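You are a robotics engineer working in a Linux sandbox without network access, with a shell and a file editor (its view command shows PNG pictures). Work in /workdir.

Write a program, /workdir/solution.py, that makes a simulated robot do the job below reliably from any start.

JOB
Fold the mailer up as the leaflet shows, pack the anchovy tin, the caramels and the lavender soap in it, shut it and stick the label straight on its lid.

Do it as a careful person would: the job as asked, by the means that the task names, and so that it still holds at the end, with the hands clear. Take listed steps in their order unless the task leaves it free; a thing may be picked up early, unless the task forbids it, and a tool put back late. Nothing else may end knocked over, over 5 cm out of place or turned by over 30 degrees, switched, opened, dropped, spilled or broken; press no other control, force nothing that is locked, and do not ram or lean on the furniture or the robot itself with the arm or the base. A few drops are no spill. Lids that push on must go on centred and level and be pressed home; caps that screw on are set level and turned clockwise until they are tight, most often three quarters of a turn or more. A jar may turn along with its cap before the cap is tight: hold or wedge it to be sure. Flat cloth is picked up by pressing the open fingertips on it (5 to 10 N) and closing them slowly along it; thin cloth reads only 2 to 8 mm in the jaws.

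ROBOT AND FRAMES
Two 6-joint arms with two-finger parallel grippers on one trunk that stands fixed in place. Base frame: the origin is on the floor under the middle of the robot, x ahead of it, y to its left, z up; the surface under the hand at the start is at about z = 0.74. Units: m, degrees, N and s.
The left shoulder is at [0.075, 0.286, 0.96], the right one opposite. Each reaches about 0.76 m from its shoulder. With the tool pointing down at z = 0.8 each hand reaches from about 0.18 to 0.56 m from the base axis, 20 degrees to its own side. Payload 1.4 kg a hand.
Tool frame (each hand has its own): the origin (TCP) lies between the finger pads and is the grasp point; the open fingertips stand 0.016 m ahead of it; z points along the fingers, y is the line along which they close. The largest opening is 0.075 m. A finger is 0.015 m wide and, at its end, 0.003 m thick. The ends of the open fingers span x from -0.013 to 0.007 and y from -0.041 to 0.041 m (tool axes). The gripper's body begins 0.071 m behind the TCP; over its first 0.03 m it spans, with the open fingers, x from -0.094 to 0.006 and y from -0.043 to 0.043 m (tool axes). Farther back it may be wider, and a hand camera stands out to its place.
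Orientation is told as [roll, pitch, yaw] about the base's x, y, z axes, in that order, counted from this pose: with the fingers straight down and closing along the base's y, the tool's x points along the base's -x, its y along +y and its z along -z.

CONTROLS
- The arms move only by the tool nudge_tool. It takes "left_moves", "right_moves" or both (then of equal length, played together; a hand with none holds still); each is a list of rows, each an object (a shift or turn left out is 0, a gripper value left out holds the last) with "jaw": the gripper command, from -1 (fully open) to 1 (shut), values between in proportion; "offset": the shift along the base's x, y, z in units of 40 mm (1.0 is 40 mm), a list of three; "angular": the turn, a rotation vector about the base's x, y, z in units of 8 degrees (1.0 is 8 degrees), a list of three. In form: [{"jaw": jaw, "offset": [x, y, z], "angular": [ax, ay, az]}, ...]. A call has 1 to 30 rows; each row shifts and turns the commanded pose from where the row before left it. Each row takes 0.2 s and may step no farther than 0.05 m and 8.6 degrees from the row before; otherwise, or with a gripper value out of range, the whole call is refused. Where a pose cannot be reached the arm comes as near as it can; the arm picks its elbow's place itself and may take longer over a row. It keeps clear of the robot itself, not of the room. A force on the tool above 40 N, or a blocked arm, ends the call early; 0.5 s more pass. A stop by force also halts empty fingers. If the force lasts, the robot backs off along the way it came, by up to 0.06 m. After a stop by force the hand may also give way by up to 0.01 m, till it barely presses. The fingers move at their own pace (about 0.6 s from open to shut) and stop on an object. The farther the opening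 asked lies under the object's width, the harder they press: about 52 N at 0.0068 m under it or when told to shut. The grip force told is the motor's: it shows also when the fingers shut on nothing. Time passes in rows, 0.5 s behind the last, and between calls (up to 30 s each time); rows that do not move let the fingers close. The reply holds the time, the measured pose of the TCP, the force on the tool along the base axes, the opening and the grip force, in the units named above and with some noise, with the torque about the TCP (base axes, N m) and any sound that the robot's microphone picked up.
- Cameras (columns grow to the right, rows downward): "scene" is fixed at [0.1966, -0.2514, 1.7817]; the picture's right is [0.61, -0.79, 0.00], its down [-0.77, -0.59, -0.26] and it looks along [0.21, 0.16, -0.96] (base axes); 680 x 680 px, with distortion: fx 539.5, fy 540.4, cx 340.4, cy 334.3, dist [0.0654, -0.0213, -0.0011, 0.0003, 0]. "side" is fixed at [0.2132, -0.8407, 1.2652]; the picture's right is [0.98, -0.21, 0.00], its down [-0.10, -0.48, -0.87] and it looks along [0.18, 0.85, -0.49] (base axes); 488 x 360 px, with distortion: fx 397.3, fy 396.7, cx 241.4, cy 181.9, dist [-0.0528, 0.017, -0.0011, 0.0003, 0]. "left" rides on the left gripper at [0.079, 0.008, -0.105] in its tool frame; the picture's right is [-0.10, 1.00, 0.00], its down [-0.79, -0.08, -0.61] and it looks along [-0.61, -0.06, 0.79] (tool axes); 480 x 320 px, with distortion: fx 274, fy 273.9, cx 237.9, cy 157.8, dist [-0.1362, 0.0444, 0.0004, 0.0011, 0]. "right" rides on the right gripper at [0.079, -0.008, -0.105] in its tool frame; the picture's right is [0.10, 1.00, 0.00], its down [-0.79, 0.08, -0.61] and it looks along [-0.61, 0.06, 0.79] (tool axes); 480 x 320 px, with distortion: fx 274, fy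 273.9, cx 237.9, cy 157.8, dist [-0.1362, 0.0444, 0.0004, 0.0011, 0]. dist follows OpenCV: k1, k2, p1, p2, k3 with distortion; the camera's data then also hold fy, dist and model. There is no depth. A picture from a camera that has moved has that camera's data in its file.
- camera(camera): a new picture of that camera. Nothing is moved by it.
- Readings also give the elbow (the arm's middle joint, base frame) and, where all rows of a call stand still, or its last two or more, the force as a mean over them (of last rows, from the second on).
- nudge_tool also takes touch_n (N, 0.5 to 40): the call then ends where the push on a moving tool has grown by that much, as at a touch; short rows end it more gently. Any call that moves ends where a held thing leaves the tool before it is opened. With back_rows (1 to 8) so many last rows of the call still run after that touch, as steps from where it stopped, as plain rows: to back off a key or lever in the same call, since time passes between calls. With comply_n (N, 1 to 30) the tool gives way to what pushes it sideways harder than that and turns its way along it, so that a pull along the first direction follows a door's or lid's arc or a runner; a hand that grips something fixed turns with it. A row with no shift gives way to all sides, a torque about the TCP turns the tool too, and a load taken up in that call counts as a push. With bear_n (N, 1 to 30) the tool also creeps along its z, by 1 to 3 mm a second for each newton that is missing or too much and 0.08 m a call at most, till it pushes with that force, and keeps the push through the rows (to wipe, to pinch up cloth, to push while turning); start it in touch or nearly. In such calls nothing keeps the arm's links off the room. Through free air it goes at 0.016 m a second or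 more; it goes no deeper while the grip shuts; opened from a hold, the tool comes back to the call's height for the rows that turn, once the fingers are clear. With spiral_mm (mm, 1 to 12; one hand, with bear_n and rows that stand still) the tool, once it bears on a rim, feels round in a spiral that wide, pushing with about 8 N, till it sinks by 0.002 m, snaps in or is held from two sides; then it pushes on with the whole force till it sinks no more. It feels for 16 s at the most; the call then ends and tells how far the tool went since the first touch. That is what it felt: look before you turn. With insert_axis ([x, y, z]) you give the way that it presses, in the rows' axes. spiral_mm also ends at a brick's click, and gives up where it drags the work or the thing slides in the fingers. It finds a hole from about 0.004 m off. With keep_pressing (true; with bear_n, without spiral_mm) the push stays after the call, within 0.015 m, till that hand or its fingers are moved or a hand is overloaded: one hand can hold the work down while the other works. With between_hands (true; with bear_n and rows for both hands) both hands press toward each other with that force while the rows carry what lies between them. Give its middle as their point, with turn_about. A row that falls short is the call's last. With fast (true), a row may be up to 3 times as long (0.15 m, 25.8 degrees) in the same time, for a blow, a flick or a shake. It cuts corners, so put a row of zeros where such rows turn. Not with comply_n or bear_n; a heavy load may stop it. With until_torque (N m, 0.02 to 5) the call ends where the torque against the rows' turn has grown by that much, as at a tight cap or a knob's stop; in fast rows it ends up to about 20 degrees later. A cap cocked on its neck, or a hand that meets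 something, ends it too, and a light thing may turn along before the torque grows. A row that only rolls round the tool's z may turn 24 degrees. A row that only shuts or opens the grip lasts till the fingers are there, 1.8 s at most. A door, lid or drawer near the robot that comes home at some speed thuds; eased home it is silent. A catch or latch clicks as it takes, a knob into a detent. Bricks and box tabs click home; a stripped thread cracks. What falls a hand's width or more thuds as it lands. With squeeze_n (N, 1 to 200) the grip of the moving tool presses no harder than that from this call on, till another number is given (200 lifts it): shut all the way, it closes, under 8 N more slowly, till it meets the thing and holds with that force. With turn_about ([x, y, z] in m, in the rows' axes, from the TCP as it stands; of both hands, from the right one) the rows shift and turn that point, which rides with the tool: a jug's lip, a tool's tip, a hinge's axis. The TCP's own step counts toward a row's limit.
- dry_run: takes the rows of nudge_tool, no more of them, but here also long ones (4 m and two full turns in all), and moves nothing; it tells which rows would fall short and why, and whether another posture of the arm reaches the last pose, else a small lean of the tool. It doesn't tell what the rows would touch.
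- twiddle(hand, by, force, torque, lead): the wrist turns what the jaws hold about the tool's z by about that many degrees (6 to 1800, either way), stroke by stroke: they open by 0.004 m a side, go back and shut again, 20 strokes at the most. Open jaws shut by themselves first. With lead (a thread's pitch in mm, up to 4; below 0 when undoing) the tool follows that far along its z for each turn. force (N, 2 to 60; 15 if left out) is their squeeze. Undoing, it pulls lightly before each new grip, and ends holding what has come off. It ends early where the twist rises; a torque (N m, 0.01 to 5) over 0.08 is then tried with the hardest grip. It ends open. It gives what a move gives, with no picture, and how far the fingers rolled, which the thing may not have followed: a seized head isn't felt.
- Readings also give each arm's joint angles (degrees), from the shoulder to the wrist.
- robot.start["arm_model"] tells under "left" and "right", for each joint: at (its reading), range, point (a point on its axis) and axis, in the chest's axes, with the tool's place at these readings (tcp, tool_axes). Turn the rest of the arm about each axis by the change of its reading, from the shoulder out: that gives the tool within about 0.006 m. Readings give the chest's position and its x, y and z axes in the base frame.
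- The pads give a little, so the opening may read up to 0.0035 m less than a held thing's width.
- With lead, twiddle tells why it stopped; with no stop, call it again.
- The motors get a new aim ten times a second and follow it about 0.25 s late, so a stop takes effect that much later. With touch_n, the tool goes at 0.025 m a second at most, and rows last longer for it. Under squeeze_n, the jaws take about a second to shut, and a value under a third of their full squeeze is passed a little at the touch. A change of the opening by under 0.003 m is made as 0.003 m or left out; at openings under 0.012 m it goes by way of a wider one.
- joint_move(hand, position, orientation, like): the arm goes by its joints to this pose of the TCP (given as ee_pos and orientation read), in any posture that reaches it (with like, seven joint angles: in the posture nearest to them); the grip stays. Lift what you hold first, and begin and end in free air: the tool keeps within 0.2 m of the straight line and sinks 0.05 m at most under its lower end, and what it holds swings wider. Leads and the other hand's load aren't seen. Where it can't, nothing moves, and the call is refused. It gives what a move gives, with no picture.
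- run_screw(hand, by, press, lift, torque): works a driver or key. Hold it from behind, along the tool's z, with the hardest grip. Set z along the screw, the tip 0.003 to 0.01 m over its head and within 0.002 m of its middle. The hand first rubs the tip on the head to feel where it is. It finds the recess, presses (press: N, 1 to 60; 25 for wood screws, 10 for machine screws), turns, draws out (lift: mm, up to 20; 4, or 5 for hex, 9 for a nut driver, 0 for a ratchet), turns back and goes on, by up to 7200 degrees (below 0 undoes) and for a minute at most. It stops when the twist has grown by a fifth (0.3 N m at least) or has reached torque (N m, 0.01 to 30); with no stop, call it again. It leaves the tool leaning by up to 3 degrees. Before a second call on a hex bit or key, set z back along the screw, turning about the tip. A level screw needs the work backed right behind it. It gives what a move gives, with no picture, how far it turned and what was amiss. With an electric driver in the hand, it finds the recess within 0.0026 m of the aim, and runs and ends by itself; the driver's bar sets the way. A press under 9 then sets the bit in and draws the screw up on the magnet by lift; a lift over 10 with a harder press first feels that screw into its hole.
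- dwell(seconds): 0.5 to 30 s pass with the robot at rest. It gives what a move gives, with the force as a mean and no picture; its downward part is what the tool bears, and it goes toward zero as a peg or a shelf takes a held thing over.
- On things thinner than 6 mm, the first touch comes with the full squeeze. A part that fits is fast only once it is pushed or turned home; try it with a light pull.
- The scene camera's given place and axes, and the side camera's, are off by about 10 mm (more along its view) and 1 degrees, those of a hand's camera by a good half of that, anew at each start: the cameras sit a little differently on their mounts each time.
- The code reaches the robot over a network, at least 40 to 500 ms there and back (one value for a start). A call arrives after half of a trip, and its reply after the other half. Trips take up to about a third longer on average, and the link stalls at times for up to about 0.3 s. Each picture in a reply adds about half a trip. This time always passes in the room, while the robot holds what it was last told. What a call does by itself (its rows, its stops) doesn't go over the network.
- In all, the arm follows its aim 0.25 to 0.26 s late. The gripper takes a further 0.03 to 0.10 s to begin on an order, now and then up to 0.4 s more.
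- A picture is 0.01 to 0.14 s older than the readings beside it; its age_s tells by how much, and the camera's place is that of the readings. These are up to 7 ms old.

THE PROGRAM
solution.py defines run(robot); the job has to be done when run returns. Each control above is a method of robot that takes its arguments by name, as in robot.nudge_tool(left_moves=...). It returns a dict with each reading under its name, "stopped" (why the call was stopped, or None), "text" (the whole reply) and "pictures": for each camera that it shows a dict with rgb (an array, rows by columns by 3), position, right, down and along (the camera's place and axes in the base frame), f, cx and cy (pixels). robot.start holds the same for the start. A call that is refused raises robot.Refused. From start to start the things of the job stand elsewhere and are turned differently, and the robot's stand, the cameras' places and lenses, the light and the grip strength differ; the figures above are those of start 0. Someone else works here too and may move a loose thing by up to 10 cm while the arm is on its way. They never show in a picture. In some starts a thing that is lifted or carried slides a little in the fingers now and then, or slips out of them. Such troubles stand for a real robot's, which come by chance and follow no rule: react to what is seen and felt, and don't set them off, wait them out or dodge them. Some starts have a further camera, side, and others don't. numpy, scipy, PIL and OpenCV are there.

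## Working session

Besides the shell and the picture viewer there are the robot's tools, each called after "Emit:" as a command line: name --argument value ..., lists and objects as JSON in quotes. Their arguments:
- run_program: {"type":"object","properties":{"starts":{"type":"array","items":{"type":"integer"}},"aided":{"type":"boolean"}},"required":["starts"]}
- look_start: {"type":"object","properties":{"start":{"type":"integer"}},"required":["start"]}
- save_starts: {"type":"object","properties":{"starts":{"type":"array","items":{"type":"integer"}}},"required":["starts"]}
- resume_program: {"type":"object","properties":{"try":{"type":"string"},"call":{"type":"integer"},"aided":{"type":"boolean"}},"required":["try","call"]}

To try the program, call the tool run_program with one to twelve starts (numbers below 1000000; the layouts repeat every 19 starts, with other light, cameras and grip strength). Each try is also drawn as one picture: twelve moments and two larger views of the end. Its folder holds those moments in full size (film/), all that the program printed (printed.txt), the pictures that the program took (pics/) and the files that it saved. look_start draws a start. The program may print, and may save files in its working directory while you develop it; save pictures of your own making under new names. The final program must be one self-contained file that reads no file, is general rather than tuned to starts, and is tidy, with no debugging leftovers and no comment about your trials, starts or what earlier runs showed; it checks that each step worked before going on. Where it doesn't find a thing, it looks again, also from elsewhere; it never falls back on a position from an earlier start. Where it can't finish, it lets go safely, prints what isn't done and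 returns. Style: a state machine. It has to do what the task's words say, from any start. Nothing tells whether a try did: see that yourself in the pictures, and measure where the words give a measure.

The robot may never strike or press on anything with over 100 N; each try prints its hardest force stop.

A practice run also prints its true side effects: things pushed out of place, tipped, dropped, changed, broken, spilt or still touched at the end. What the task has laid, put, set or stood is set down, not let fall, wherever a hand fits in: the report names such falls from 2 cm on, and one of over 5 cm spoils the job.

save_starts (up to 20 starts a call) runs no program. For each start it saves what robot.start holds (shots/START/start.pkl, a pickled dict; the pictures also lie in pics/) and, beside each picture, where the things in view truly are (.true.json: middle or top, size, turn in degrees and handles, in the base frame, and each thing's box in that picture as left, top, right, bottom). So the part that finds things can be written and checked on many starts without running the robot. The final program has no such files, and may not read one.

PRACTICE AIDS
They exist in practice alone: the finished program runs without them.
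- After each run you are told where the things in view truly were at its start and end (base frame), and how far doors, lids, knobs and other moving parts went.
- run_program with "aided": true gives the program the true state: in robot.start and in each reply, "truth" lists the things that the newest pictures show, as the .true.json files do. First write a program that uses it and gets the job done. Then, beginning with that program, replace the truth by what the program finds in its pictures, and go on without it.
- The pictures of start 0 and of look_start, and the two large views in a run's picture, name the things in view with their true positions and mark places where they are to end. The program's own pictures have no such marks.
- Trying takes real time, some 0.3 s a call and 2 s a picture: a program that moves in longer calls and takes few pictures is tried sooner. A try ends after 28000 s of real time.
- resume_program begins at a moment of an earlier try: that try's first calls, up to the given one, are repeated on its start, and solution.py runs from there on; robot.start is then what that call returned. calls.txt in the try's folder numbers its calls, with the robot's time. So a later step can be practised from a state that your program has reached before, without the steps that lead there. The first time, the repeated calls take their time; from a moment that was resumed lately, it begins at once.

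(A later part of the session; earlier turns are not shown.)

```bash
cd /workdir && cat src/b_mailer.py src/c_room.py src/d_base.py
```

```text
# ---------------------------------------------------------------- the things
# The mailer's own frame: origin under the middle of the floor panel, x toward the lid, y to the left, z up.

CARD = 0.0028
UP = np.array([0.0, 0.0, 1.0])


def mirrored(half):
    return half + [(x, -y) for x, y in half[::-1]]


def cut_blank():
    """Each panel as (parent, point on its crease, direction away from the crease, outline on the flat blank)."""
    notch = [(-120.8 + 11 * np.cos(a), 11 * np.sin(a)) for a in np.radians([22, 56, 90])]
    tuck = [(236.8, 81.5), (274, 81.5), (286, 77), (292.8, 62)]
    ear = [(61, 95), (61, 148), (103.5, 148), (117.8, 122.5), (119, 95)]
    wing = [(124, 87.5), (128, 100), (136.8, 112), (173.5, 140), (210.5, 140), (229.5, 87.5)]
    panels = {
        "floor": (None, (0, 0), (1, 0), mirrored([(-59, 98.3), (59, 98.3)])),
        "front": ("floor", (-59, 0), (-1, 0), mirrored(notch + [(-120.8, 95), (-59, 95)])),
        "back": ("floor", (59, 0), (1, 0), mirrored([(59, 95), (122.2, 95)])),
        "lid": ("back", (122.2, 0), (1, 0), mirrored([(122.2, 87.5), (236.8, 87.5)])),
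        "tuck": ("lid", (236.8, 0), (1, 0), mirrored(tuck)),
    }
    for hand, s in SIDE.items():
        sided = {
            "front ear": ("front", 95, [(-x, y) for x, y in ear]),
            "back ear": ("back", 95, ear),
            "wing": ("lid", 87.5, wing),
            "outer": ("floor", 98.3, [(-59.8, 98.3), (-59.8, 161.3), (59.8, 161.3), (59.8, 98.3)]),
            "top": (hand + " outer", 161.3, [(-56, 161.3), (-56, 168.2), (56, 168.2), (56, 161.3)]),
            "inner": (hand + " top", 168.2, [(-56, 168.2), (-53, 227), (53, 227), (56, 168.2)]),
        }
        for name, (parent, crease, outline) in sided.items():
            panels[f"{hand} {name}"] = (parent, (0, s * crease), (0, s), [(x, s * y) for x, y in outline])
    return {name: (parent, np.r_[np.array(point) / 1000, CARD / 2], np.r_[out, 0.0], np.array(outline) / 1000)
            for name, (parent, point, out, outline) in panels.items()}


PANELS = cut_blank()


def folded(angles):
    """For each panel, the pose that takes points of the flat blank to their folded place."""
    poses = {None: np.eye(4)}
    for name, (parent, point, out, _) in PANELS.items():
        R = turn(np.array([out[1], -out[0], 0]) * np.radians(angles.get(name, 0.0)))
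        poses[name] = poses[parent] @ frame(point - R @ point, R)
    return poses


def hinges(panel):
    """The creases between a panel and the floor."""
    return [] if panel == "floor" else [panel] + hinges(PANELS[panel][0])


def rectangle(length, width):
    return np.array([(1, 1), (-1, 1), (-1, -1), (1, -1)]) * [length / 2, width / 2]


CREASES = [name for name in PANELS if name != "floor"]
GOODS = {
    "anchovy tin": {"size": (0.092, 0.048, 0.018), "hand": "left", "bed": 0.054, "lean": 10},
    "caramels": {"size": (0.085, 0.042, 0.018), "hand": "left", "bed": -0.057, "lean": -10},
    "lavender soap": {"size": (0.062, 0.040, 0.018), "hand": "right", "bed": -0.003, "lean": 0},
}
LABEL = rectangle(0.092, 0.091)  # in the feeder's frame, whose x points from the label's free end into the feeder
FEEDER, FEEDER_TOP = rectangle(0.118, 0.12) + [0.036, 0], 0.075
LEAFLET = frame(R=ry(-59))  # the sheet, in the frame of the middle of its lower edge


# ---------------------------------------------------------------- keeping clear

def arm_balls():
    """Balls that cover an arm: link, place, radius and which way the ball goes with the jaws."""
    balls = [(0, x, 0, 0.007, 0.05, 0) for x in (-0.2, -0.165, -0.125, -0.085, -0.045)]
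    balls += [(0, -0.25, 0, -0.044, 0.066, 0), (1, -0.036, 0, 0.027, 0.047, 0), (1, 0.07, 0, -0.067, 0.031, 0),
              (1, 0.103, 0, -0.069, 0.025, 0), (1, 0.045, 0, -0.03, 0.035, 0), (1, 0.03, 0, -0.04, 0.03, 0), (1, 0.04, 0, -0.074, 0.033, 0),
              (2, 0, 0, -0.03, 0.03, 0), (3, -0.044, 0, -0.14, 0.031, 0), (3, -0.044, 0, -0.11, 0.031, 0),
              (3, 0.088, 0, -0.115, 0.025, 0), (3, 0.04, 0, -0.125, 0.012, 0)]
    pairs = [(1, 0, 0.012, 0, 0.033, 0), (3, -0.1, 0.034, -0.099, 0.013, 0), (3, -0.085, 0.035, -0.105, 0.016, 0),
             (3, -0.044, 0.04, -0.1, 0.014, 0)]
    pairs += [(3, x, y, -0.086, 0.015, 0) for x in (-0.08, -0.056, -0.032, -0.009) for y in (0.01, 0.029)]
    for z, thick in ((-0.06, 0.024), (-0.045, 0.017), (-0.03, 0.011), (-0.018, 0.008), (-0.008, 0.006), (0.002, 0.0045), (0.01, 0.0035)):
        r = max(thick / 2, 0.003)
        back = np.interp(z, [-0.058, -0.03, 0.016], [-0.094, -0.047, -0.005]) + 1.3 * r
        count = int((0.007 - back) / max(1.5 * r, 0.008)) + 2
        pairs += [(3, x, thick - r, z, r, 1) for x in np.linspace(0.007 - r, min(back, 0.007 - r), count)]
    return np.array(balls + pairs + [(k, x, -y, z, r, -j) for k, x, y, z, r, j in pairs])


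BALLS = arm_balls()
RADII = BALLS[:, 4]


def balls_at(arm, q, opening, balls=BALLS):
    """The middles of an arm's balls; q and the opening may be stacks."""
    T, points, axes = arm.chain(q)
    pitch, top, roll = axes[..., 3, :], SIDE[arm.name] * axes[..., 4, :], -SIDE[arm.name] * axes[..., 5, :]
    fore = unit(points[..., 3, :] - points[..., 2, :])
    fore = fore * np.cos(0.24) + np.cross(pitch, fore) * np.sin(0.24)
    links = [np.stack([fore, pitch, np.cross(fore, pitch), points[..., 3, :]], -2),
             np.stack([top, pitch, np.cross(top, pitch), points[..., 3, :]], -2),
             np.stack([top, np.cross(roll, top), roll, points[..., 5, :]], -2), np.swapaxes(T[..., :3, :], -1, -2)]
    local = np.c_[balls[:, 1:4], np.ones(len(balls))]
    middles = np.empty(q.shape[:-1] + (len(balls), 3))
    for k, link in enumerate(links):
        middles[..., balls[:, 0] == k, :] = local[balls[:, 0] == k] @ link
    return middles + balls[:, 5:6] * (np.asarray(opening)[..., None] / 2 * T[..., :3, 1])[..., None, :]


class Slab:
    """A convex outline with a thickness, standing on the x-y plane of a pose."""

    def __init__(self, pose, outline, thickness):
        outline = cv2.convexHull(np.float32(outline))[:, 0].astype(float)
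        sides = unit(np.roll(outline, -1, 0) - outline)
        normals = np.c_[sides[:, 1], -sides[:, 0]]
        normals = np.vstack([normals, unit(normals + np.roll(normals, 1, 0))])
        planes = np.c_[normals, 0 * normals[:, 0], -(normals * np.vstack([outline, outline])).sum(1)]
        self.planes = np.vstack([[0, 0, 1, -thickness / 2], planes]) @ inverse(pose)
        self.half = thickness / 2

    def distance(self, points):
        """How far points lie outside the slab; below zero inside it."""
        off = self.planes[:, :3] @ points.reshape(-1, 3).T + self.planes[:, 3:]
        beside, above = off[1:].max(0), abs(off[0]) - self.half
        outside = np.hypot(np.maximum(beside, 0), np.maximum(above, 0))
        return (outside + np.minimum(np.maximum(beside, above), 0)).reshape(points.shape[:-1])


def off_robot(points):
    """How far points lie from the robot's trunk and shoulders."""
    x, y, z = np.moveaxis(points, -1, 0)
    ahead, above = x - 0.16, abs(z - 0.8275) - 0.0375
    trunk = np.hypot(np.maximum(ahead, 0), np.maximum(above, 0)) + np.minimum(np.maximum(ahead, above), 0)
    return np.minimum(trunk, np.sqrt((x - 0.065) ** 2 + (abs(y) - 0.3) ** 2 + np.maximum(z - 0.96, 0) ** 2) - 0.055)


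def between(balls, radii, others, other_radii):
    """The least room between two sets of balls, or stacks of sets."""
    squares = (balls ** 2).sum(-1)[..., None] + (others ** 2).sum(-1)[..., None, :] - 2 * balls @ np.swapaxes(others, -1, -2)
    return (np.sqrt(np.maximum(squares, 0)) - radii[:, None] - other_radii).min((-1, -2))


class Router:
    """Finds ways for one arm between slabs, the table, the robot and the other arm."""

    def __init__(self, hands, hand, slabs, opening, load=None):
        self.arm, self.slabs, self.opening, self.load = hands[hand], slabs, opening, load
        other = hands[OTHER[hand]]
        self.other = balls_at(other, other.posture(other.goal), other.opening)

    def room(self, poses):
        """The least room (m) that is left at each pose."""
        poses = np.asarray(poses)
        q = self.arm.posture(poses)
        balls, radii = balls_at(self.arm, q, self.opening), RADII
        rooms = [self.arm.slack(q), (off_robot(balls) - radii).min(-1) - 0.008,
                 between(balls, radii, self.other, radii) - 0.008,
                 (balls[..., 2] - radii + np.where(BALLS[:, 5] == 0, -0.004, 0.03)).min(-1) - TABLE]
        if self.load is not None:
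            balls, radii = np.concatenate([balls, place(poses, self.load)], -2), np.r_[radii, [0.009] * len(self.load)]
        return np.min(rooms + [(slab.distance(balls) - radii).min(-1) for slab in self.slabs], 0)

    def route(self, goal, margin=0.02):
        """Poses that lead to the goal."""
        start, s = self.arm.goal, SIDE[self.arm.name]
        first, last = self.room([start, goal])
        if last < -0.01:
            raise Trouble(f"the {self.arm.name} hand has no room at {np.round(goal[:3, 3], 3)}")
        ends = np.array([np.r_[place(T, TIP), attitude(T[:3, :3])] for T in (start, goal)])
        home = np.array([0.3, s * 0.28, TABLE + 0.14, 0, 12, 0])
        ways = [[], [np.r_[home[:3], ends[1, 3:]]], [np.r_[home[:3], ends[0, 3:]]], [home], list(ends + [0, 0, 0.05, 0, 0, 0])]
        chance = np.random.default_rng(0)
        for k in range(200):
            count = 1 if k < 70 else 2
            middles = [ends[0] + (ends[1] - ends[0]) * (j + chance.uniform(0.1, 0.9)) / count for j in range(count)]
            ways.append([m + [-0.02, s * 0.04, 0.04, 0, 5, 0] + chance.normal(0, [0.05, 0.08, 0.04, 30, 12, 12]) for m in middles])
        best, most = None, -0.025
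        for way in ways:
            poses = [tip_at(v[:3], aim(*v[3:])) for v in way] + [goal]
            path = np.array([T for A, B in zip([start] + poses, poses) for T in line(A, B, 0.022, 8.0)])
            due = np.minimum(margin, np.minimum(*[room - 0.003 + 0.15 * length(place(path, TIP) - end[:3])
                                                  for room, end in zip((first, last), ends)]))
            spare = (self.room(path) - due).min()
            if spare > most and self.arm.slack(self.arm.posture(path)).min() > min(first, last, 0.002) - 0.002:
                best, most = poses, spare
            if most >= -0.001:
                break
        if best is None:
            raise Trouble(f"the {self.arm.name} hand finds no way to {np.round(goal[:3, 3], 3)}")
        return best


# ---------------------------------------------------------------- looking and getting about

AHEAD, LEFT = np.array([1.0, 0.0, 0.0]), np.array([0.0, 1.0, 0.0])
SPINE = np.array([0.007, 0.0, 0.016])  # the end of the fingers' straight edge
AREAS = {"mailer": (0.18, 0.62, -0.3, 0.38), "feeder": (0.25, 0.8, -0.65, 0.2), "leaflet": (0.5, 0.95, -0.4, 0.5),
         **{name: (0.15, 0.8, -0.62, 0.68) for name in GOODS}}
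YAWS = {"mailer": np.arange(0, 360, 6), "feeder": np.arange(-70, 71, 10), "leaflet": np.arange(-32, 33, 4),
        **{name: np.arange(0, 180, 15) for name in GOODS}}


class Moved(Trouble):
    """A thing is no longer where the hand set out for."""


def jaws_at(opening):
    return 1 - 2 * opening / 0.075


def sided(hand, yaw, ahead, leftward):
    """Tool axes as given for work on the left side, mirrored for the right."""
    return aim(SIDE[hand] * yaw, ahead, SIDE[hand] * leftward)


def agreement(marks, name):
    """How many marks of a thing or a panel the pictures should show, and the share of them that they do."""
    agreed = [ok for *owners, ok in marks if name in owners]
    return len(agreed), sum(agreed) / max(len(agreed), 1)


class Worker:
    """Looks at the things and moves the hands among them. Poses called local are in the mailer's frame."""

    def __init__(self, hands):
        self.hands, self.sight = hands, Sight(hands)
        self.angles, self.square = dict.fromkeys(CREASES, 0.0), set()
        self.loads, self.edges, self.views, self.marks = {}, [], [], []

    @property
    def box(self):
        return self.sight.pose("mailer")

    def expect(self, condition, otherwise):
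        if not condition:
            raise Trouble(otherwise)

    def trace(self, text, hand=None, tip=TIP):
        pass

    # ------------------------------------------------------------ looking

    def take_views(self, cameras=None):
        """New pictures; a hand that presses on something is bent, and takes none."""
        self.views = [self.sight.view(c) for c in cameras or self.sight.cameras if c not in HANDS or length(self.hands[c].push) < 5]

    def tell_creases(self):
        self.sight.state[STATE["creases"]] = np.radians([self.angles[c] for c in CREASES])

    def fit(self, things, slack):
        """Fit to the newest pictures; slack holds the creases that are in more doubt than usual."""
        self.tell_creases()
        return self.sight.fit(self.views, things, [0.5 if c in self.square else slack.get(c, 2.0 if self.angles[c] else 0.7) for c in CREASES])

    def search(self, thing, near=False):
        """Search the newest pictures for a thing: near its last place, or all over."""
        area, yaws, height = AREAS.get(thing), YAWS.get(thing), TABLE
        if near:
            x, y, height = self.sight.pose(thing)[:3, 3]
            area = (x - 0.14, x + 0.14, y - 0.14, y + 0.14)
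            yaws = heading(self.sight.pose(thing)) + np.arange(-60, 61, 6) if thing in ("mailer", "label") else yaws
        self.tell_creases()
        pose, match = self.sight.find(self.views, thing, area, yaws, height)
        self.trace(f"search {thing} {match:.2f}")
        return pose if match > (0.2 if thing == "leaflet" else 0.45) else None

    def locate(self, thing, stirred=0.0, slack={}, anywhere=False):
        """Measure a thing in the newest pictures, where it may have shifted by so much.

        Gives the share of its edges that agree, or 0 if it wasn't seen.
        """
        sight, tries = self.sight, []
        for searching in (False, True):
            kept, known = (sight.state.copy(), sight.doubt.copy(), dict(sight.heights)), thing in sight.heights
            pose = self.search(thing, known and not anywhere) if searching else sight.pose(thing) if known else None
            if pose is not None:
                shift = 0.012 if searching else stirred
                sight.suppose(thing, pose, shift, shift * (300 if thing == "mailer" else 700))
                state, doubt, marks = self.fit([thing], slack)
                count, share = agreement(marks, thing)
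                self.trace(f"locate {thing} {count} {share:.2f}")
                if count >= 8:
                    tries.append((share - 0.1 * searching, pose, state, doubt, marks))
            sight.state, sight.doubt, sight.heights = kept
            if tries and tries[-1][0] > 0.72:
                break
        share, pose, state, doubt, self.marks = max(tries, key=lambda t: t[0], default=(0,) * 5)
        if share < 0.45:
            return 0.0
        sight.heights[thing] = pose[2, 3]
        sight.accept(state, doubt)
        if thing == "mailer":
            for crease, angle in zip(CREASES, np.degrees(state[STATE["creases"]])):
                if crease not in self.square and (self.angles[crease] or crease in slack):
                    self.angles[crease] = angle
        return share

    def look(self, stirred=0.003, slack={}, cameras=None):
        """Look at the mailer. Tells whether it was seen."""
        self.take_views(cameras)
        return self.locate("mailer", stirred, slack)

    def measure(self, creases, low, high):
        """Find in the newest pictures how far some creases, which bend alike, are folded."""
        self.tell_creases()
        step, expected = 4.0 / len(creases), self.angles[creases[0]]
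        angles = np.arange(low, high + 1.0, step) + 1e-3
        best = angles[(self.sight.scan(self.views, creases, angles, step, creases[0]) - 0.04 * abs(angles - expected)).argmax()]
        new, old = self.sight.scan(self.views, creases, [best, expected], step, "floor")
        self.trace(f"scan {creases[0]} {expected:.0f} {best:.0f} {new - old:.0f}")
        if new - old > 0.05 * abs(best - expected):
            self.angles.update(dict.fromkeys(creases, best))

    def check(self, ranges, stirred=0.003):
        """Look at the mailer after work on some creases; ranges tells for each group how far it may be folded now."""
        self.take_views()
        return self.assess(ranges, stirred)

    def assess(self, ranges, stirred):
        """Measure the creases that were worked on, and any other whose panel isn't where it should be."""
        ranges = {group: span for group, span in ranges.items() if group[0] not in self.square}
        worked = [crease for group in ranges for crease in group]
        seen = self.locate("mailer", stirred, dict.fromkeys(worked, 6.0))
        for group, span in ranges.items():
            self.measure(group, *span)
        seen = self.locate("mailer", 0.001 if seen else stirred, dict.fromkeys(worked, 2.5))
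        counts = {c: agreement(self.marks, c) for c in CREASES if seen and c not in worked and c not in self.square
                  and not ("ear" in c and self.angles[c.split()[0] + " outer"] > 35)}
        strays = [crease for crease, (count, share) in counts.items() if count >= 10 and share < 0.45]
        for crease in strays:
            self.measure((crease,), -20 * ("ear" in crease), 116)
        return self.locate("mailer", 0.001, dict.fromkeys(strays, 2.5)) if strays else seen

    def reassess(self, ranges):
        """Look at the mailer after a mishap: till its sides are up, it may lie on its floor or on its back."""
        sight, outcomes = self.sight, []
        self.take_views()
        for root in ("floor", "back") if 3 < max(self.angles["back"], 90 * (("back",) in ranges)) else ("floor",):
            kept = sight.state.copy(), sight.doubt.copy(), dict(self.angles)
            sight.root = root
            outcomes.append((self.assess(ranges, 0.008) + 0.03 * (root == "floor"), root, sight.state, sight.doubt, self.angles))
            sight.state, sight.doubt, self.angles = kept
            if outcomes[0][0] > 0.85:
                break
        share, sight.root, state, doubt, self.angles = max(outcomes, key=lambda outcome: outcome[0])
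        sight.accept(state, doubt)
        return share > 0.4

    # ------------------------------------------------------------ getting about

    def solid(self, thing):
        """A slab that covers a thing other than the mailer."""
        pose = self.sight.pose(thing)
        if thing == "feeder":
            return Slab(pose, np.vstack([FEEDER, LABEL]), FEEDER_TOP + 0.002)
        if thing == "leaflet":
            return Slab(pose @ LEAFLET @ frame(-0.05 * UP), rectangle(0.3, 0.425) + [0.148, 0], 0.05)
        return Slab(pose, rectangle(*GOODS[thing]["size"][:2]), GOODS[thing]["size"][2])

    def solids(self, *but):
        return [self.solid(thing) for thing in self.sight.heights if thing not in ("mailer", "label") + but]

    def panels(self):
        """The local pose of each panel."""
        poses = folded(self.angles)
        return {name: inverse(poses[self.sight.root]) @ poses[name] for name in PANELS}

    def outline(self):
        """Local points along the edges of the panels."""
        panels = self.panels()
        return np.vstack([place(panels[p.name], np.vstack([p.corners, p.marks[1::3, :3]])) for p in PARTS if p.thing == "mailer"])

    def router(self, hand, jaw=None, but=()):
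        opening = self.hands[hand].opening if jaw is None else 0.075 * (1 - jaw) / 2
        raised = [Slab(self.box @ T, PANELS[name][3], CARD) for name, T in self.panels().items() if abs(T[2, 2] - 1) + abs(T[2, 3]) > 0.003]
        return Router(self.hands, hand, raised + self.solids(*but), opening, self.loads.get(hand))

    def rise(self, hand, height):
        goal = self.hands[hand].goal
        if place(goal, TIP)[2] < TABLE + height - 0.002:
            self.hands.go(hand, shifted(goal, UP * (TABLE + height - place(goal, TIP)[2])))

    def travel(self, hand, pose, height, jaw=None):
        """To a pose, by way of a height over the table."""
        self.rise(hand, min(height, 0.1))
        self.hands.anchor(hand)
        router, fall = self.router(hand, jaw), max(0.0, TABLE + height - place(pose, TIP)[2])
        ways = [way * fall * share for share in (1, 0.5) for way in (UP, UP / 2 + pose[:3, 2] / min(2 * pose[2, 2], -1), pose[:3, 2] / min(pose[2, 2], -0.5))]
        above = max((shifted(pose, way) for way in ways), key=lambda T: min(0.012, router.room(line(pose, T, 0.02)).min()))
        self.trace(f"room {hand[0]} {router.room(line(pose, above, 0.02) + [pose]).min() * 1e3:.0f}")
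        self.hands.go(hand, *router.route(above), pose, jaw=jaw, rest=1, free=True)

    def reach(self, hand, local, height, jaw=None):
        self.travel(hand, self.box @ local, height, jaw)

    def approach(self, hand, local, height, jaw=None):
        """Travel to a local pose, and make sure there that the mailer has stayed."""
        aimed = self.box @ local
        self.reach(hand, local, height, jaw)
        seen = self.look(cameras=["scene", *HANDS]) or self.look(0.01)
        if not seen or length((self.box @ local - aimed)[:3, 3]) > 0.012:
            raise Moved("the mailer has moved")
        if length(gap(self.box @ local, self.hands[hand].goal)[:3]) > 0.0015:
            self.go(hand, local, step=0.004, rest=1, free=True)

    def park(self, hand):
        """Wait beside the mailer, with the camera on it."""
        x, y = self.box[:2, 3]
        pose = tip_at([max(x - 0.07, 0.29), y + SIDE[hand] * 0.25, TABLE + 0.16], sided(hand, -25, 8, -14))
        if length(gap(pose, self.hands[hand].goal)) > 0.04:
            self.travel(hand, pose, 0.12)

    def go(self, hand, *poses, push=None, **options):
        """Straight lines through local poses, with a local push."""
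        self.hands.go(hand, *[self.box @ T for T in poses], push=None if push is None else self.box[:3, :3] @ push, **options)

    def follow(self, paths, jaws=None, pushes={}, **options):
        """Paths of local poses, with local pushes."""
        self.hands.follow({h: [self.box @ T for T in path] for h, path in paths.items()}, jaws,
                          pushes={h: np.asarray(p) @ self.box[:3, :3].T for h, p in pushes.items()}, **options)

    def press(self, hand, push, rows=3):
        self.hands.press(hand, self.box[:3, :3] @ push, rows)

    def take_along(self, hands, shifts):
        """Move a thing on which these hands press over the table, by a stack of ever greater shifts, and lift off it."""
        arms = {h: self.hands[h] for h in hands}
        paths = {h: shifts @ tip_at(place(arm.pose, arm.contact), arm.goal[:3, :3], arm.contact) for h, arm in arms.items()}
        drags = {h: 2 * unit(np.gradient(place(paths[h], arm.contact), axis=0) + 1e-9) for h, arm in arms.items()}
        self.hands.follow(paths, pushes={h: drags[h] - 4 * UP for h in arms}, rest=2)
        for _ in range(4):
            lags = [(place(arm.goal, arm.contact) - place(arm.pose, arm.contact)) * [1, 1, 0] for arm in arms.values()]
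            self.trace(f"lags {np.array(lags)[:, :2].ravel() * 1e3}")
            if max(map(length, lags)) < 0.003:
                break
            for arm, lag in zip(arms.values(), lags):
                arm.push = 2 * lag / max(length(lag), 0.004) - 4 * UP
            self.hands.send({h: [arm.correct()] * 3 for h, arm in arms.items()})
        self.hands.follow({h: [arm.goal] * 2 for h, arm in arms.items()}, pushes=dict.fromkeys(arms, -3 * UP))
        self.hands.follow({h: line(arm.goal, shifted(arm.goal, 0.025 * UP), 0.008) for h, arm in arms.items()})
        for arm in arms.values():
            arm.contact = TIP

    # ------------------------------------------------------------ the survey

    def stand_aside(self, hand, x=0.28, y=0.5):
        pose = tip_at([x, SIDE[hand] * y, TABLE + 0.23], sided(hand, 0, 0, 0))
        self.hands.anchor(hand)
        jaw = None if hand in self.loads else OPEN
        self.hands.go(hand, *self.router(hand, jaw).route(pose), jaw=jaw, rest=1, free=True)

    def calibrate(self, hand):
        """Look at the blank from many sides, which tells the errors of the arm and of its camera."""
        views, mount = [], self.sight.view(hand).mount
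        for swing in ((0, 0, 0), (-40, 22, 5), (-95, 8, -12), (-55, -6, -38), (0, 25, -20), (35, 8, -48), (85, 0, -35), (50, -10, -15)):
            R, router = sided(hand, *swing), self.router(hand, OPEN)
            ray = R @ unit([-0.42, 0, 1])
            target = place(self.box, [0.05, 0, 0])
            poses = [tip_at(target + shift - far * ray, R, mount[:3, 3]) for far in (0.3, 0.35)
                     for shift in np.array([(x, SIDE[hand] * y, 0) for y in (0, 0.06, 0.12) for x in (0, -0.05, 0.05, -0.1)])]
            poses = [T for T, room in zip(poses, router.room(poses)) if room > 0.025 and place(T, TIP)[2] > TABLE + 0.115]
            if poses:
                self.hands.go(hand, *router.route(poses[0]), rest=1, free=True)
                self.look(cameras=[hand], stirred=0.0001)
                views += self.views
        self.expect(len(views) > 3, f"the {hand} hand can't look at the blank")
        self.sight.find_fingertips(hand, views)

    def seek(self, things):
        """Find things, from one place after another till all are found."""
        for x, y in ((0.28, 0.5), (0.26, 0.34), (0.24, 0.57), (0.37, 0.24)):
            for hand in sorted(HANDS, key=lambda h: -SIDE[h] * self.hands[h].tip[1]):
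                self.stand_aside(hand, x, y)
            self.take_views()
            self.edges = max(self.edges, self.sight.table_edges(self.views[0]), key=len)
            if "leaflet" in things and self.search("leaflet") is not None:
                self.sight.suppose("leaflet", self.search("leaflet"))
            things = [t for t in things if not (t in self.sight.heights if t == "leaflet" else self.locate(t, 0.004, anywhere=True))]
            if not things:
                return
        self.expect(things == ["leaflet"], f"not found: {', '.join(things)}")

    def survey(self):
        self.hands.limber()
        self.seek(["mailer"])
        for hand in HANDS:
            self.calibrate(hand)
            self.stand_aside(hand)
        self.seek(["mailer", "feeder", "leaflet", *GOODS])
```

```bash
cd /workdir && cat src/e_fold.py
```

```text
# ---------------------------------------------------------------- folding

def pad(R, facing, opening=0.075):
    """The inner corner of that fingertip whose pad faces the given way."""
    return SPINE - np.array([0, opening / 2, 0]) * np.sign(R[:, 1] @ facing)


def behind_edge(T, edge, R, tip, depth):
    """The tool pose in which a finger lies against an edge of the panel T and reaches behind it."""
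    along = R[:, 2] - max(0.0, R[:, 2] @ T[:3, 2]) * T[:3, 2]
    return tip_at(place(T, edge) + depth * unit(along), R, tip)


FLANK = np.array([-0.016, 0, 0.004])  # a point on the fingers' slanting edge


class Folder(Worker):
    """The moves that fold the mailer up. The hand that is named works; the other holds."""

    def __init__(self, hands):
        super().__init__(hands)
        self.locked, self.folds, self.holder = set(), {}, None

    def hold(self, hand, x, y, R, force=20.0, height=0.1, raised=0.0):
        """Press the mailer down with the shut fingers, at a spot that may be raised by so much till then."""
        self.approach(hand, tip_at([x, y, 0.015 + raised], R), height, SHUT)
        self.holder = hand
        self.go(hand, tip_at([x, y, CARD], R), step=0.005, push=-3 * UP)
        self.press(hand, -force * UP)

    def hold_strip(self, hand):
        self.hold(hand, -0.008, SIDE[hand] * 0.142, sided(hand, 30, 4, -33), 22)

    def let_go(self, hand, height=0.1):
        """Ease the push, and draw the fingers back along their length."""
        self.press(hand, -2 * UP)
        here = self.hands[hand].pose
        back = -here[:3, 2] / max(0.5, -here[2, 2])
        self.hands.go(hand, shifted(here, 0.012 * UP), step=0.006)
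        self.hands.go(hand, shifted(here, 0.012 * UP + (height - 0.012) * back))

    def reach_edge(self, hand, edge, inward, R, force):
        """Set an open finger on the table beside a flat panel and push its pad against the cut edge.

        Gives the height at which the fingertip reads there.
        """
        arm = self.hands[hand]
        arm.contact = tip = pad(R, inward)
        for down in (3.0, 4.5, 6.0):
            self.go(hand, tip_at(edge - 0.011 * inward + 0.008 * UP, R, tip), step=0.008, rest=1, free=True)
            self.go(hand, tip_at(edge - 0.008 * inward, R, tip), step=0.003, push=-3 * UP, rest=1)
            ground = np.clip(place(arm.pose, tip)[2] - TABLE, -0.004, 0.005)
            self.trace("down", hand, tip)
            self.go(hand, tip_at(edge + ground * UP, R, tip), step=0.002, push=(2 + down / 2) * inward - down * UP)
            self.press(hand, force * inward - down * UP)
            self.trace("edge", hand, tip)
            if place(arm.pose, tip)[2] - TABLE < ground + 0.0006:
                break
            self.press(hand, -1.0 * UP)
        self.press(hand, force * inward + 0.5 * UP)
        return ground

    def swing(self, hand, crease, goal, station, force=0.0, most=10.0, step=6.0, gain=150.0, rows=3):
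        """Turn a crease to an angle; station(angle) gives the pose, the way the panel moves and a further push.

        The push that the crease needs is found on the way, from how far the fingertip trails, and is given
        back; None tells that the finger has slipped off the edge against which it pushed.
        """
        arm, start = self.hands[hand], self.angles[crease]
        marks = np.linspace(start, goal, int(abs(goal - start) / step) + 2)
        for last, mark in zip(marks, marks[1:]):
            poses, normals, pushes = zip(*[station(a) for a in np.linspace(last, mark, rows + 1)[1:]])
            self.angles[crease] = mark
            for _ in range(3):
                self.follow({hand: poses}, pushes={hand: [p + force * n for p, n in zip(pushes, normals)]})
                miss = (place(arm.goal, arm.contact) - place(arm.pose, arm.contact)) @ self.box[:3, :3]
                self.trace(f"swing {mark:.0f} force {force:.1f}", hand, arm.contact)
                if length(pushes[-1]) > 5 and miss @ unit(pushes[-1]) < -0.022:
                    return None
                lag = miss @ normals[-1]
                spent, force = force >= most, np.clip(force + gain * lag, 0.0, most)
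                if lag < 0.006 or spent or not gain:
                    break
                poses, normals, pushes = poses[-1:] * 2, normals[-1:] * 2, pushes[-1:] * 2
        return force

    def set_crease(self, hand, crease, station, force, seconds=8.0):
        """Hold a fold till it has set, and ease it back to where it will rest."""
        fold = self.folds[crease] = self.angles[crease]
        self.hands.call("dwell", seconds=seconds)
        self.trace("held", hand, self.hands[hand].contact)
        rest = 0.62 * (fold - 5)
        angles = np.linspace(fold, rest - 4, int((fold - rest) / 6) + 2)[1:]
        poses, normals, _ = zip(*[station(a) for a in angles])
        self.angles[crease] = rest
        self.follow({hand: poses}, pushes={hand: [n * force * max(0.0, (a - rest) / (fold - rest) - 0.3) for a, n in zip(angles, normals)]})

    def pry(self, hand, crease, station, lift, step):
        """Lift a flat panel by the grip of a pad on its cut edge, so far that it stays a little raised."""
        self.swing(hand, crease, step / 2, station, 0.5, gain=0, rows=4)
        if self.swing(hand, crease, lift, station, 1.5, most=3, step=step, gain=50, rows=4) is not None:
            self.hands.call("dwell", seconds=3)
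            self.swing(hand, crease, 10, station, 0.0, gain=0, step=2 * step, rows=5)

    def leave(self, hand, away, distance=0.04):
        """Move off a panel, and back along the fingers."""
        arm = self.hands[hand]
        off = shifted(arm.goal, self.box[:3, :3] @ away)
        self.hands.go(hand, off, shifted(off, -distance * off[:3, 2]), step=0.015)
        arm.contact = TIP

    # ------------------------------------------------------------ front and back

    def crease_walls(self, hand):
        """Crease the back wall by lifting all that lies before it, and the front wall on the way down."""
        s, helper = SIDE[hand], OTHER[hand]
        edge, ground = np.array([-0.1208, s * 0.036, 0.0]), 0.0

        def lifted(a):
            return inverse(folded({"back": a})["back"])

        def prying(a):
            T, R = lifted(a), sided(hand, -97, 5, -15)
            return tip_at(place(T, edge) + ground * UP, R, pad(R, AHEAD)), T[:3, 2], 8 * T[:3, 0]

        def resting(a):
            T, R = lifted(a), sided(hand, -92, 24, -24)
            return behind_edge(T, edge, R, pad(R, AHEAD), 0.018), T[:3, 2], T[:3, 0] * np.interp(a, [20, 50], [2.5, 0])

        def on_floor(a):
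            return tip_at(place(lifted(a), [0.015, -s * 0.02, CARD + 0.001]), sided(helper, np.interp(a, [10, 35], [-20, -65]), 0, -32))

        bent = self.angles["back"]
        self.approach(hand, shifted(prying(0)[0] if bent < 3 else resting(bent)[0], [-0.012 - 0.0003 * bent, 0, 0.03]), 0.06, OPEN)
        self.hold(helper, 0.092, -s * 0.02, sided(helper, -72, -5, -40), 20, 0.08, 0.0008 * bent * (self.sight.root == "floor"))
        self.sight.root = "back"
        for lift in (38, 42, 44):
            if self.angles["back"] < 3:
                ground = self.reach_edge(hand, edge, AHEAD, prying(0)[0][:3, :3], 8)
                self.pry(hand, "back", prying, lift, 7)
                self.leave(hand, -0.012 * AHEAD, 0.0)
                self.check({("back",): (0, 24)})
        self.expect(self.angles["back"] > 5, "the front edge of the blank didn't come up")
        first = self.angles["back"] = max(self.angles["back"] - 1, 7)
        self.go(hand, shifted(resting(first)[0], [-0.02, 0, 0]), step=0.01, rest=1, free=True)
        self.hands[hand].contact = pad(resting(first)[0][:3, :3], AHEAD)
        self.go(hand, resting(first)[0], step=0.004, push=resting(first)[2])
        self.press(helper, -14 * UP)
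        force = self.swing(hand, "back", 72, resting, 1.0, most=3, step=8, gain=50, rows=4)
        self.set_crease(hand, "back", resting, force, 6)

        rest = self.angles["back"]
        self.let_go(helper, 0.06)
        self.go(helper, shifted(on_floor(rest), 0.02 * UP), on_floor(rest), step=0.015, rest=1)
        down = np.linspace(rest, 7, 12)
        self.follow({helper: [on_floor(a) for a in down], hand: [resting(a - 1)[0] for a in down]})
        self.trace("tipped", hand, self.hands[hand].contact)
        self.sight.root, self.angles["front"] = "floor", 20.0
        station = self.front_station(hand, 0.036, 3.0, 0.075)
        pose, normal, push = station(20)
        self.follow({helper: line(on_floor(7), on_floor(0), 0.0012), hand: [pose] * 5}, pushes={helper: -22 * UP, hand: push + 2 * normal})
        self.trace("pressed", hand, self.hands[hand].contact)
        self.swing(hand, "front", 40, station, 2.5, most=8, step=5, gain=150)
        self.press(helper, -15 * UP)
        force = self.swing(hand, "front", 70, station, 2.5, most=5, step=8, gain=100)
        self.set_crease(hand, "front", station, force, 5)
        self.leave(hand, -0.008 * AHEAD, 0.03)
        self.let_go(helper, 0.08)

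    @staticmethod
    def front_station(hand, y, along, opening):
        def station(a):
            T = folded({"front": a})["front"]
            R = sided(hand, np.interp(a, [70, 150], [-92, -102]), np.interp(a, [60, 110, 150], [24, 12, 17]), -22)
            edge = [np.interp(a, [110, 150], [-0.1208, -0.114]), SIDE[hand] * y, 0]
            return behind_edge(T, edge, R, pad(R, AHEAD, opening), 0.015), T[:3, 2], T[:3, 0] * np.interp(a, [25, 55], [along, 0])
        return station

    def overfold_front(self, hand, fold):
        """Push the front wall far over, so that it springs back to upright."""
        helper, station = OTHER[hand], self.front_station(hand, 0.06, 1.5, 0.04)
        self.hold(helper, 0.018, SIDE[helper] * 0.083, sided(helper, 90, 5, -40), 18)
        self.approach(hand, shifted(station(self.angles["front"])[0], [-0.012, 0, 0]), 0.09, jaws_at(0.04))
        self.hands[hand].contact = pad(station(0)[0][:3, :3], AHEAD, 0.04)
        force = self.swing(hand, "front", fold, station, 1.0, most=5, step=10, gain=100)
        self.set_crease(hand, "front", station, force)
        self.leave(hand, -0.012 * AHEAD)
        self.let_go(helper, 0.08)

    def overfold_back(self, hand, fold):
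        """Push the back wall over by a wing of the lid, and farther on by the foot of the lid."""
        s, helper = SIDE[hand], OTHER[hand]

        def station(a):
            T = folded({**self.angles, "back": a})["lid"]
            R = sided(hand, 30, np.interp(a, [45, 80], [16, 3]), np.interp(a, [60, 110], [-58, -45]))
            return behind_edge(T, [0.185, s * 0.14, 0], R, SPINE, np.interp(a, [35, 60, 102, 130], [0.016, 0.025, 0.03, 0.08])), T[:3, 2], np.zeros(3)

        if fold < 110:
            self.hold(helper, -0.025, -s * 0.045, sided(helper, -90, 16, -28), 15)
        else:
            self.hold_strip(helper)
        self.approach(hand, shifted(station(self.angles["back"] - 6)[0], s * 0.045 * LEFT), 0.05, SHUT)
        self.go(hand, station(self.angles["back"] - 6)[0], step=0.015, rest=1, free=True)
        self.trace("behind", hand, SPINE)
        self.hands[hand].contact = SPINE
        force = self.swing(hand, "back", fold, station, 0.5, most=5, step=8, gain=80)
        self.set_crease(hand, "back", station, force)
        self.go(hand, tip_at(place(station(self.angles["back"] - 6)[0], TIP) + s * 0.05 * LEFT, sided(hand, 30, 16, -50)))
        self.hands[hand].contact = TIP
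        self.let_go(helper, 0.08)

    # ------------------------------------------------------------ ears

    def fold_ear(self, hand, end, fold):
        """Push an ear round low down, where the push hardly moves its wall."""
        s, ear, helper = SIDE[hand], f"{hand} {end} ear", OTHER[hand]
        x, swings = {"front": (-0.075, [(58, 20, -13), (60, 16, -18), (50, 16, -17)]),
                     "back": (0.075, [(40, -12, -30), (52, 12, -31), (62, 20, -29)])}[end]

        def station(a):
            T = folded({**self.angles, ear: a})[ear]
            R = sided(hand, *[np.interp(a, [0, 70, 145], k) for k in zip(*swings)])
            return tip_at(place(T, [x, s * 0.138, -0.005]), R), T[:3, 2], np.zeros(3)

        self.hold_strip(helper)
        self.approach(hand, shifted(station(self.angles[ear] - 18)[0], [0, 0.04 * s, 0.02]), 0.05, SHUT)
        self.go(hand, station(self.angles[ear] - 18)[0], step=0.012, rest=1, free=True)
        force = self.swing(hand, ear, fold, station, 0.7, most=3, step=10, gain=80)
        self.set_crease(hand, ear, station, min(force, 1.2))
        self.leave(hand, -0.012 * station(self.angles[ear])[1], 0.08)
        self.let_go(helper)

    # ------------------------------------------------------------ sides

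    def bend_side(self, hand, outer, roll):
        """Take a side strip to be bent so; gives the pose of its inner wall."""
        self.angles.update({hand + " outer": outer, hand + " top": roll / 2, hand + " inner": roll / 2})
        return folded(self.angles)[hand + " inner"]

    def strip_end(self, hand):
        """How high the end of a side strip stands."""
        return place(folded(self.angles)[hand + " inner"], [0, SIDE[hand] * 0.227, 0])[2]

    def pry_side(self, hand):
        """Lift the end of a flat strip by its cut edge, far enough for it to stay a little raised."""
        s, ground = SIDE[hand], 0.0
        edge, inward, R = np.array([-0.014, s * 0.227, 0.0]), -s * LEFT, sided(hand, 4, 21, -5)

        def prying(a):
            end = place(self.bend_side(hand, 1, 2 * a), edge)
            chord = unit(np.array([edge[0], s * 0.0983, 0]) - end)
            return tip_at(end + ground * UP, R, pad(R, inward)), s * np.cross(chord, AHEAD), chord * np.interp(a, [15, 25], [9, 7])

        self.approach(hand, shifted(prying(0)[0], -0.012 * inward + 0.03 * UP), 0.06, OPEN)
        ground = self.reach_edge(hand, edge, inward, R, 9)
        self.angles[hand + " inner"] = 0.0
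        self.pry(hand, hand + " inner", prying, 22, 4.5)
        self.leave(hand, -0.015 * inward, 0.0)
        self.check({(hand + " top", hand + " inner"): (0, 22)})

    def raise_side(self, hand):
        """Get a finger under the raised end of a strip, pinch it, and crease its outer wall."""
        s, arm, helper = SIDE[hand], self.hands[hand], OTHER[hand]
        edge, inward, opening = np.array([-0.005, s * 0.227, 0.0]), -s * LEFT, 0.05

        def under(k):
            T = self.bend_side(hand, outer + k * (18 - outer), roll + k * (24 - roll))
            R = sided(hand, 0, 15, np.interp(k, [0, 1], [-32, -42]))
            depth = min(0.03, (place(T, edge)[2] - 0.003) / -R[2, 2])
            return behind_edge(T, edge, R, pad(R, inward, opening), depth), T[:3, 2], -s * T[:3, 1]

        def pinched(*bends):
            T = self.bend_side(hand, *bends)
            return tip_at(place(T, [-0.002, s * 0.197, CARD / 2]), T[:3, :3] @ rx(-s * 90) @ aim(0, 20, 0))

        self.hold(helper, 0.025, -s * 0.032, sided(helper, -99, 22, -27), 24)
        for _ in range(3):
            if self.strip_end(hand) < 0.011:
                self.pry_side(hand)
        self.expect(self.strip_end(hand) >= 0.011, f"the end of the {hand} strip didn't come up")
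        outer, roll = self.angles[hand + " outer"], self.angles[hand + " top"] + self.angles[hand + " inner"]
        first = under(0)[0]
        if length(place(self.box @ first, TIP) - arm.tip) > 0.07:
            self.approach(hand, shifted(first, -0.025 * inward + 0.02 * UP), 0.06, jaws_at(opening))
        self.go(hand, shifted(first, -0.025 * inward + 0.002 * UP), step=0.01, jaw=jaws_at(opening), rest=1, free=True)
        arm.contact = pad(first[:3, :3], inward, opening)
        self.go(hand, first, step=0.005, push=1.5 * inward)
        self.trace("under", hand, arm.contact)
        for k in (0.33, 0.66, 1.0):
            pose, normal, push = under(k)
            self.go(hand, pose, step=0.006, push=push + 1.2 * normal)
        arm.contact = TIP
        self.go(hand, pinched(25, 27), step=0.004, jaw=SHUT, squeeze_n=20, rest=4)
        self.trace(f"pinched {arm.opening}", hand)
        for stops in (np.linspace((25, 27), (55, 16), 8), np.linspace((55, 16), (86, 8), 8)):
            self.follow({hand: [pinched(*a) for a in stops[1:]]}, pushes={hand: 1.5 * inward})
        self.hands.call("dwell", seconds=6)
        self.trace("held", hand)
        self.follow({hand: [pinched(*a) for a in np.linspace((86, 8), (50, 16), 8)[1:]]})
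        self.hands.grip(hand, jaws_at(0.03), squeeze_n=200)
        self.leave(hand, np.zeros(3), 0.05)
        self.let_go(helper)

    def draw_ears(self, hand, twist):
        """Lay the open fingers across two ears and close them: that pulls the front and the back upright."""
        s, R = SIDE[hand], rz(-SIDE[hand] * twist) @ sided(hand, 90, 0, -46)
        heights, openings = np.linspace(0.063, 0.053, 11), np.linspace(0.066, 0.032, 11)
        over = [tip_at([-0.002, s * 0.101, z], R, FLANK) for z in heights]
        self.approach(hand, shifted(over[0], 0.012 * UP), 0.10, jaws_at(openings[0]))
        self.hands[hand].contact, self.holder = FLANK, hand
        self.go(hand, over[0], step=0.004, push=-2 * UP)
        self.press(hand, -7 * UP)
        self.follow({hand: over[1:]}, {hand: jaws_at(openings[1:])}, {hand: -12 * UP}, rest=2)
        self.trace("drawn", hand, FLANK)

    @staticmethod
    def on_side(hand, x, twist):
        """The pose in which the shut fingers lie on top of a finished side."""
        return tip_at([x, SIDE[hand] * 0.092, 0.067], rz(-SIDE[hand] * twist) @ sided(hand, 90, 0, -43), FLANK)

    def press_side(self, hand, twist, force=25.0, x=-0.004):
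        self.approach(hand, shifted(self.on_side(hand, x, twist), 0.013 * UP), 0.10, SHUT)
        self.hands[hand].contact, self.holder = FLANK, hand
        self.go(hand, self.on_side(hand, x, twist), step=0.004, push=-2 * UP)
        self.press(hand, -force * UP, 10)
        self.trace("home", hand, FLANK)

    def lift_off(self, hand):
        """Take the fingers off the top of a side."""
        self.press(hand, -2 * UP, 4)
        self.hands.go(hand, shifted(self.hands[hand].goal, 0.03 * UP), step=0.008)
        self.hands[hand].contact = TIP

    def roll_side(self, hand, twist):
        """One open finger turns the inner wall over while the other backs the outer wall, till the first rests on the top."""
        s, helper = SIDE[hand], OTHER[hand]
        # For each stop: the place of each fingertip outward and up (mm), and the push outward and up (N).
        stops = [[172, 64, 211, 25, 0, 0], [150, 76, 189, 37, -0.7, 0.3], [122, 85, 161, 46, -1.2, 0.1], [92, 85, 131, 46, -2.2, -1.2],
                 [86, 80, 116, 50, -2.5, -2.6], [85, 71, 103, 48, -2.5, -4.5], [85, 64, 100, 42, -2.5, -6]]

        def station(stop):
            lead, trail = np.array([[-8, s * stop[0], stop[1]], [-8, s * stop[2], stop[3]]]) / 1000
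            R = rx(-s * np.degrees(np.arctan2(stop[1] - stop[3], stop[2] - stop[0]))) @ aim(0, 24, 0)
            return tip_at((lead + trail) / 2, R), jaws_at(min(0.075, length(lead - trail))), [0, s * stop[4], stop[5]]

        if helper in self.locked:
            self.press_side(helper, twist, 20)
        else:
            self.draw_ears(helper, twist)
        first = station(stops[0])[0]
        self.approach(hand, shifted(first, [0, s * 0.035, 0.02]), 0.05, OPEN)
        self.go(hand, first, rest=1, free=True)
        for last, stop in zip(stops, stops[1:]):
            poses, jaws, pushes = zip(*[station(k) for k in np.linspace(last, stop, 5)[1:]])
            self.follow({hand: poses}, {hand: jaws}, {hand: pushes}, squeeze_n=200)
            self.trace(f"rolled {stop[:4]} {self.hands[hand].opening}", hand)
        self.lift_off(helper)
        self.lock_side(hand)
        self.press(hand, -2 * UP, 4)
        self.hands.grip(hand, jaws_at(0.045))
        self.go(hand, station(stops[3])[0], station(stops[1])[0], step=0.012)
        if hand not in self.locked:
            self.angles.update({hand + " outer": 52.0, hand + " top": 34.0, hand + " inner": 70.0})

    def lock_side(self, hand):
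        """While a hand presses on the top of a side, the other sweeps the inner wall down till its tabs click into their slots."""
        s, helper = SIDE[hand], OTHER[hand]

        def against(roll):
            T = self.bend_side(hand, 90, roll)
            return tip_at(place(T, [-0.008, s * 0.215, -0.003]), sided(helper, 0, 26, -25)), T[:3, 2]

        def push(out, down):
            pushes = {helper: s * out * LEFT, hand: -s * (1 + 0.25 * down + 0.4 * out) * LEFT - down * UP}
            self.hands.follow({h: [self.hands[h].goal] * 5 for h in HANDS}, pushes={h: self.box[:3, :3] @ p for h, p in pushes.items()})
            self.trace(f"swept {out}", helper)
            self.trace(f"wedged {down}", hand)

        poses, normals = zip(*[against(roll) for roll in np.linspace(85, 180, 17)])
        self.bend_side(hand, 90, 120)
        self.holder, self.hands.heard = hand, ""
        self.reach(helper, shifted(poses[0], 0.005 * UP), 0.1, SHUT)
        self.trace("wedged", hand)
        self.follow({helper: poses}, pushes={helper: np.array(normals) * np.linspace(0, 3, 17)[:, None]})
        self.trace("swept", helper)
        self.bend_side(hand, 90, 180)
        for out, down in ((6, 6), (10, 8), (7, 14), (2, 6), (3, 20), (5, 6), (15, 7), (9, 12), (2, 8), (4, 26)):
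            push(out, down)
            if "click" in self.hands.heard:
                self.lock(hand)
                push(1, 20)
                break
        push(0, 6)
        self.go(helper, shifted(poses[-1], -s * 0.03 * LEFT), shifted(poses[0], [0, -s * 0.05, 0.03]), step=0.015)

    def lock(self, side):
        """A side that is locked holds its ears and the front and back walls square."""
        self.locked.add(side)
        self.square |= {"front", "back"} | {f"{side} {part}" for part in ("outer", "top", "inner", "front ear", "back ear")}
        self.angles.update(dict.fromkeys(self.square, 90.0))
```

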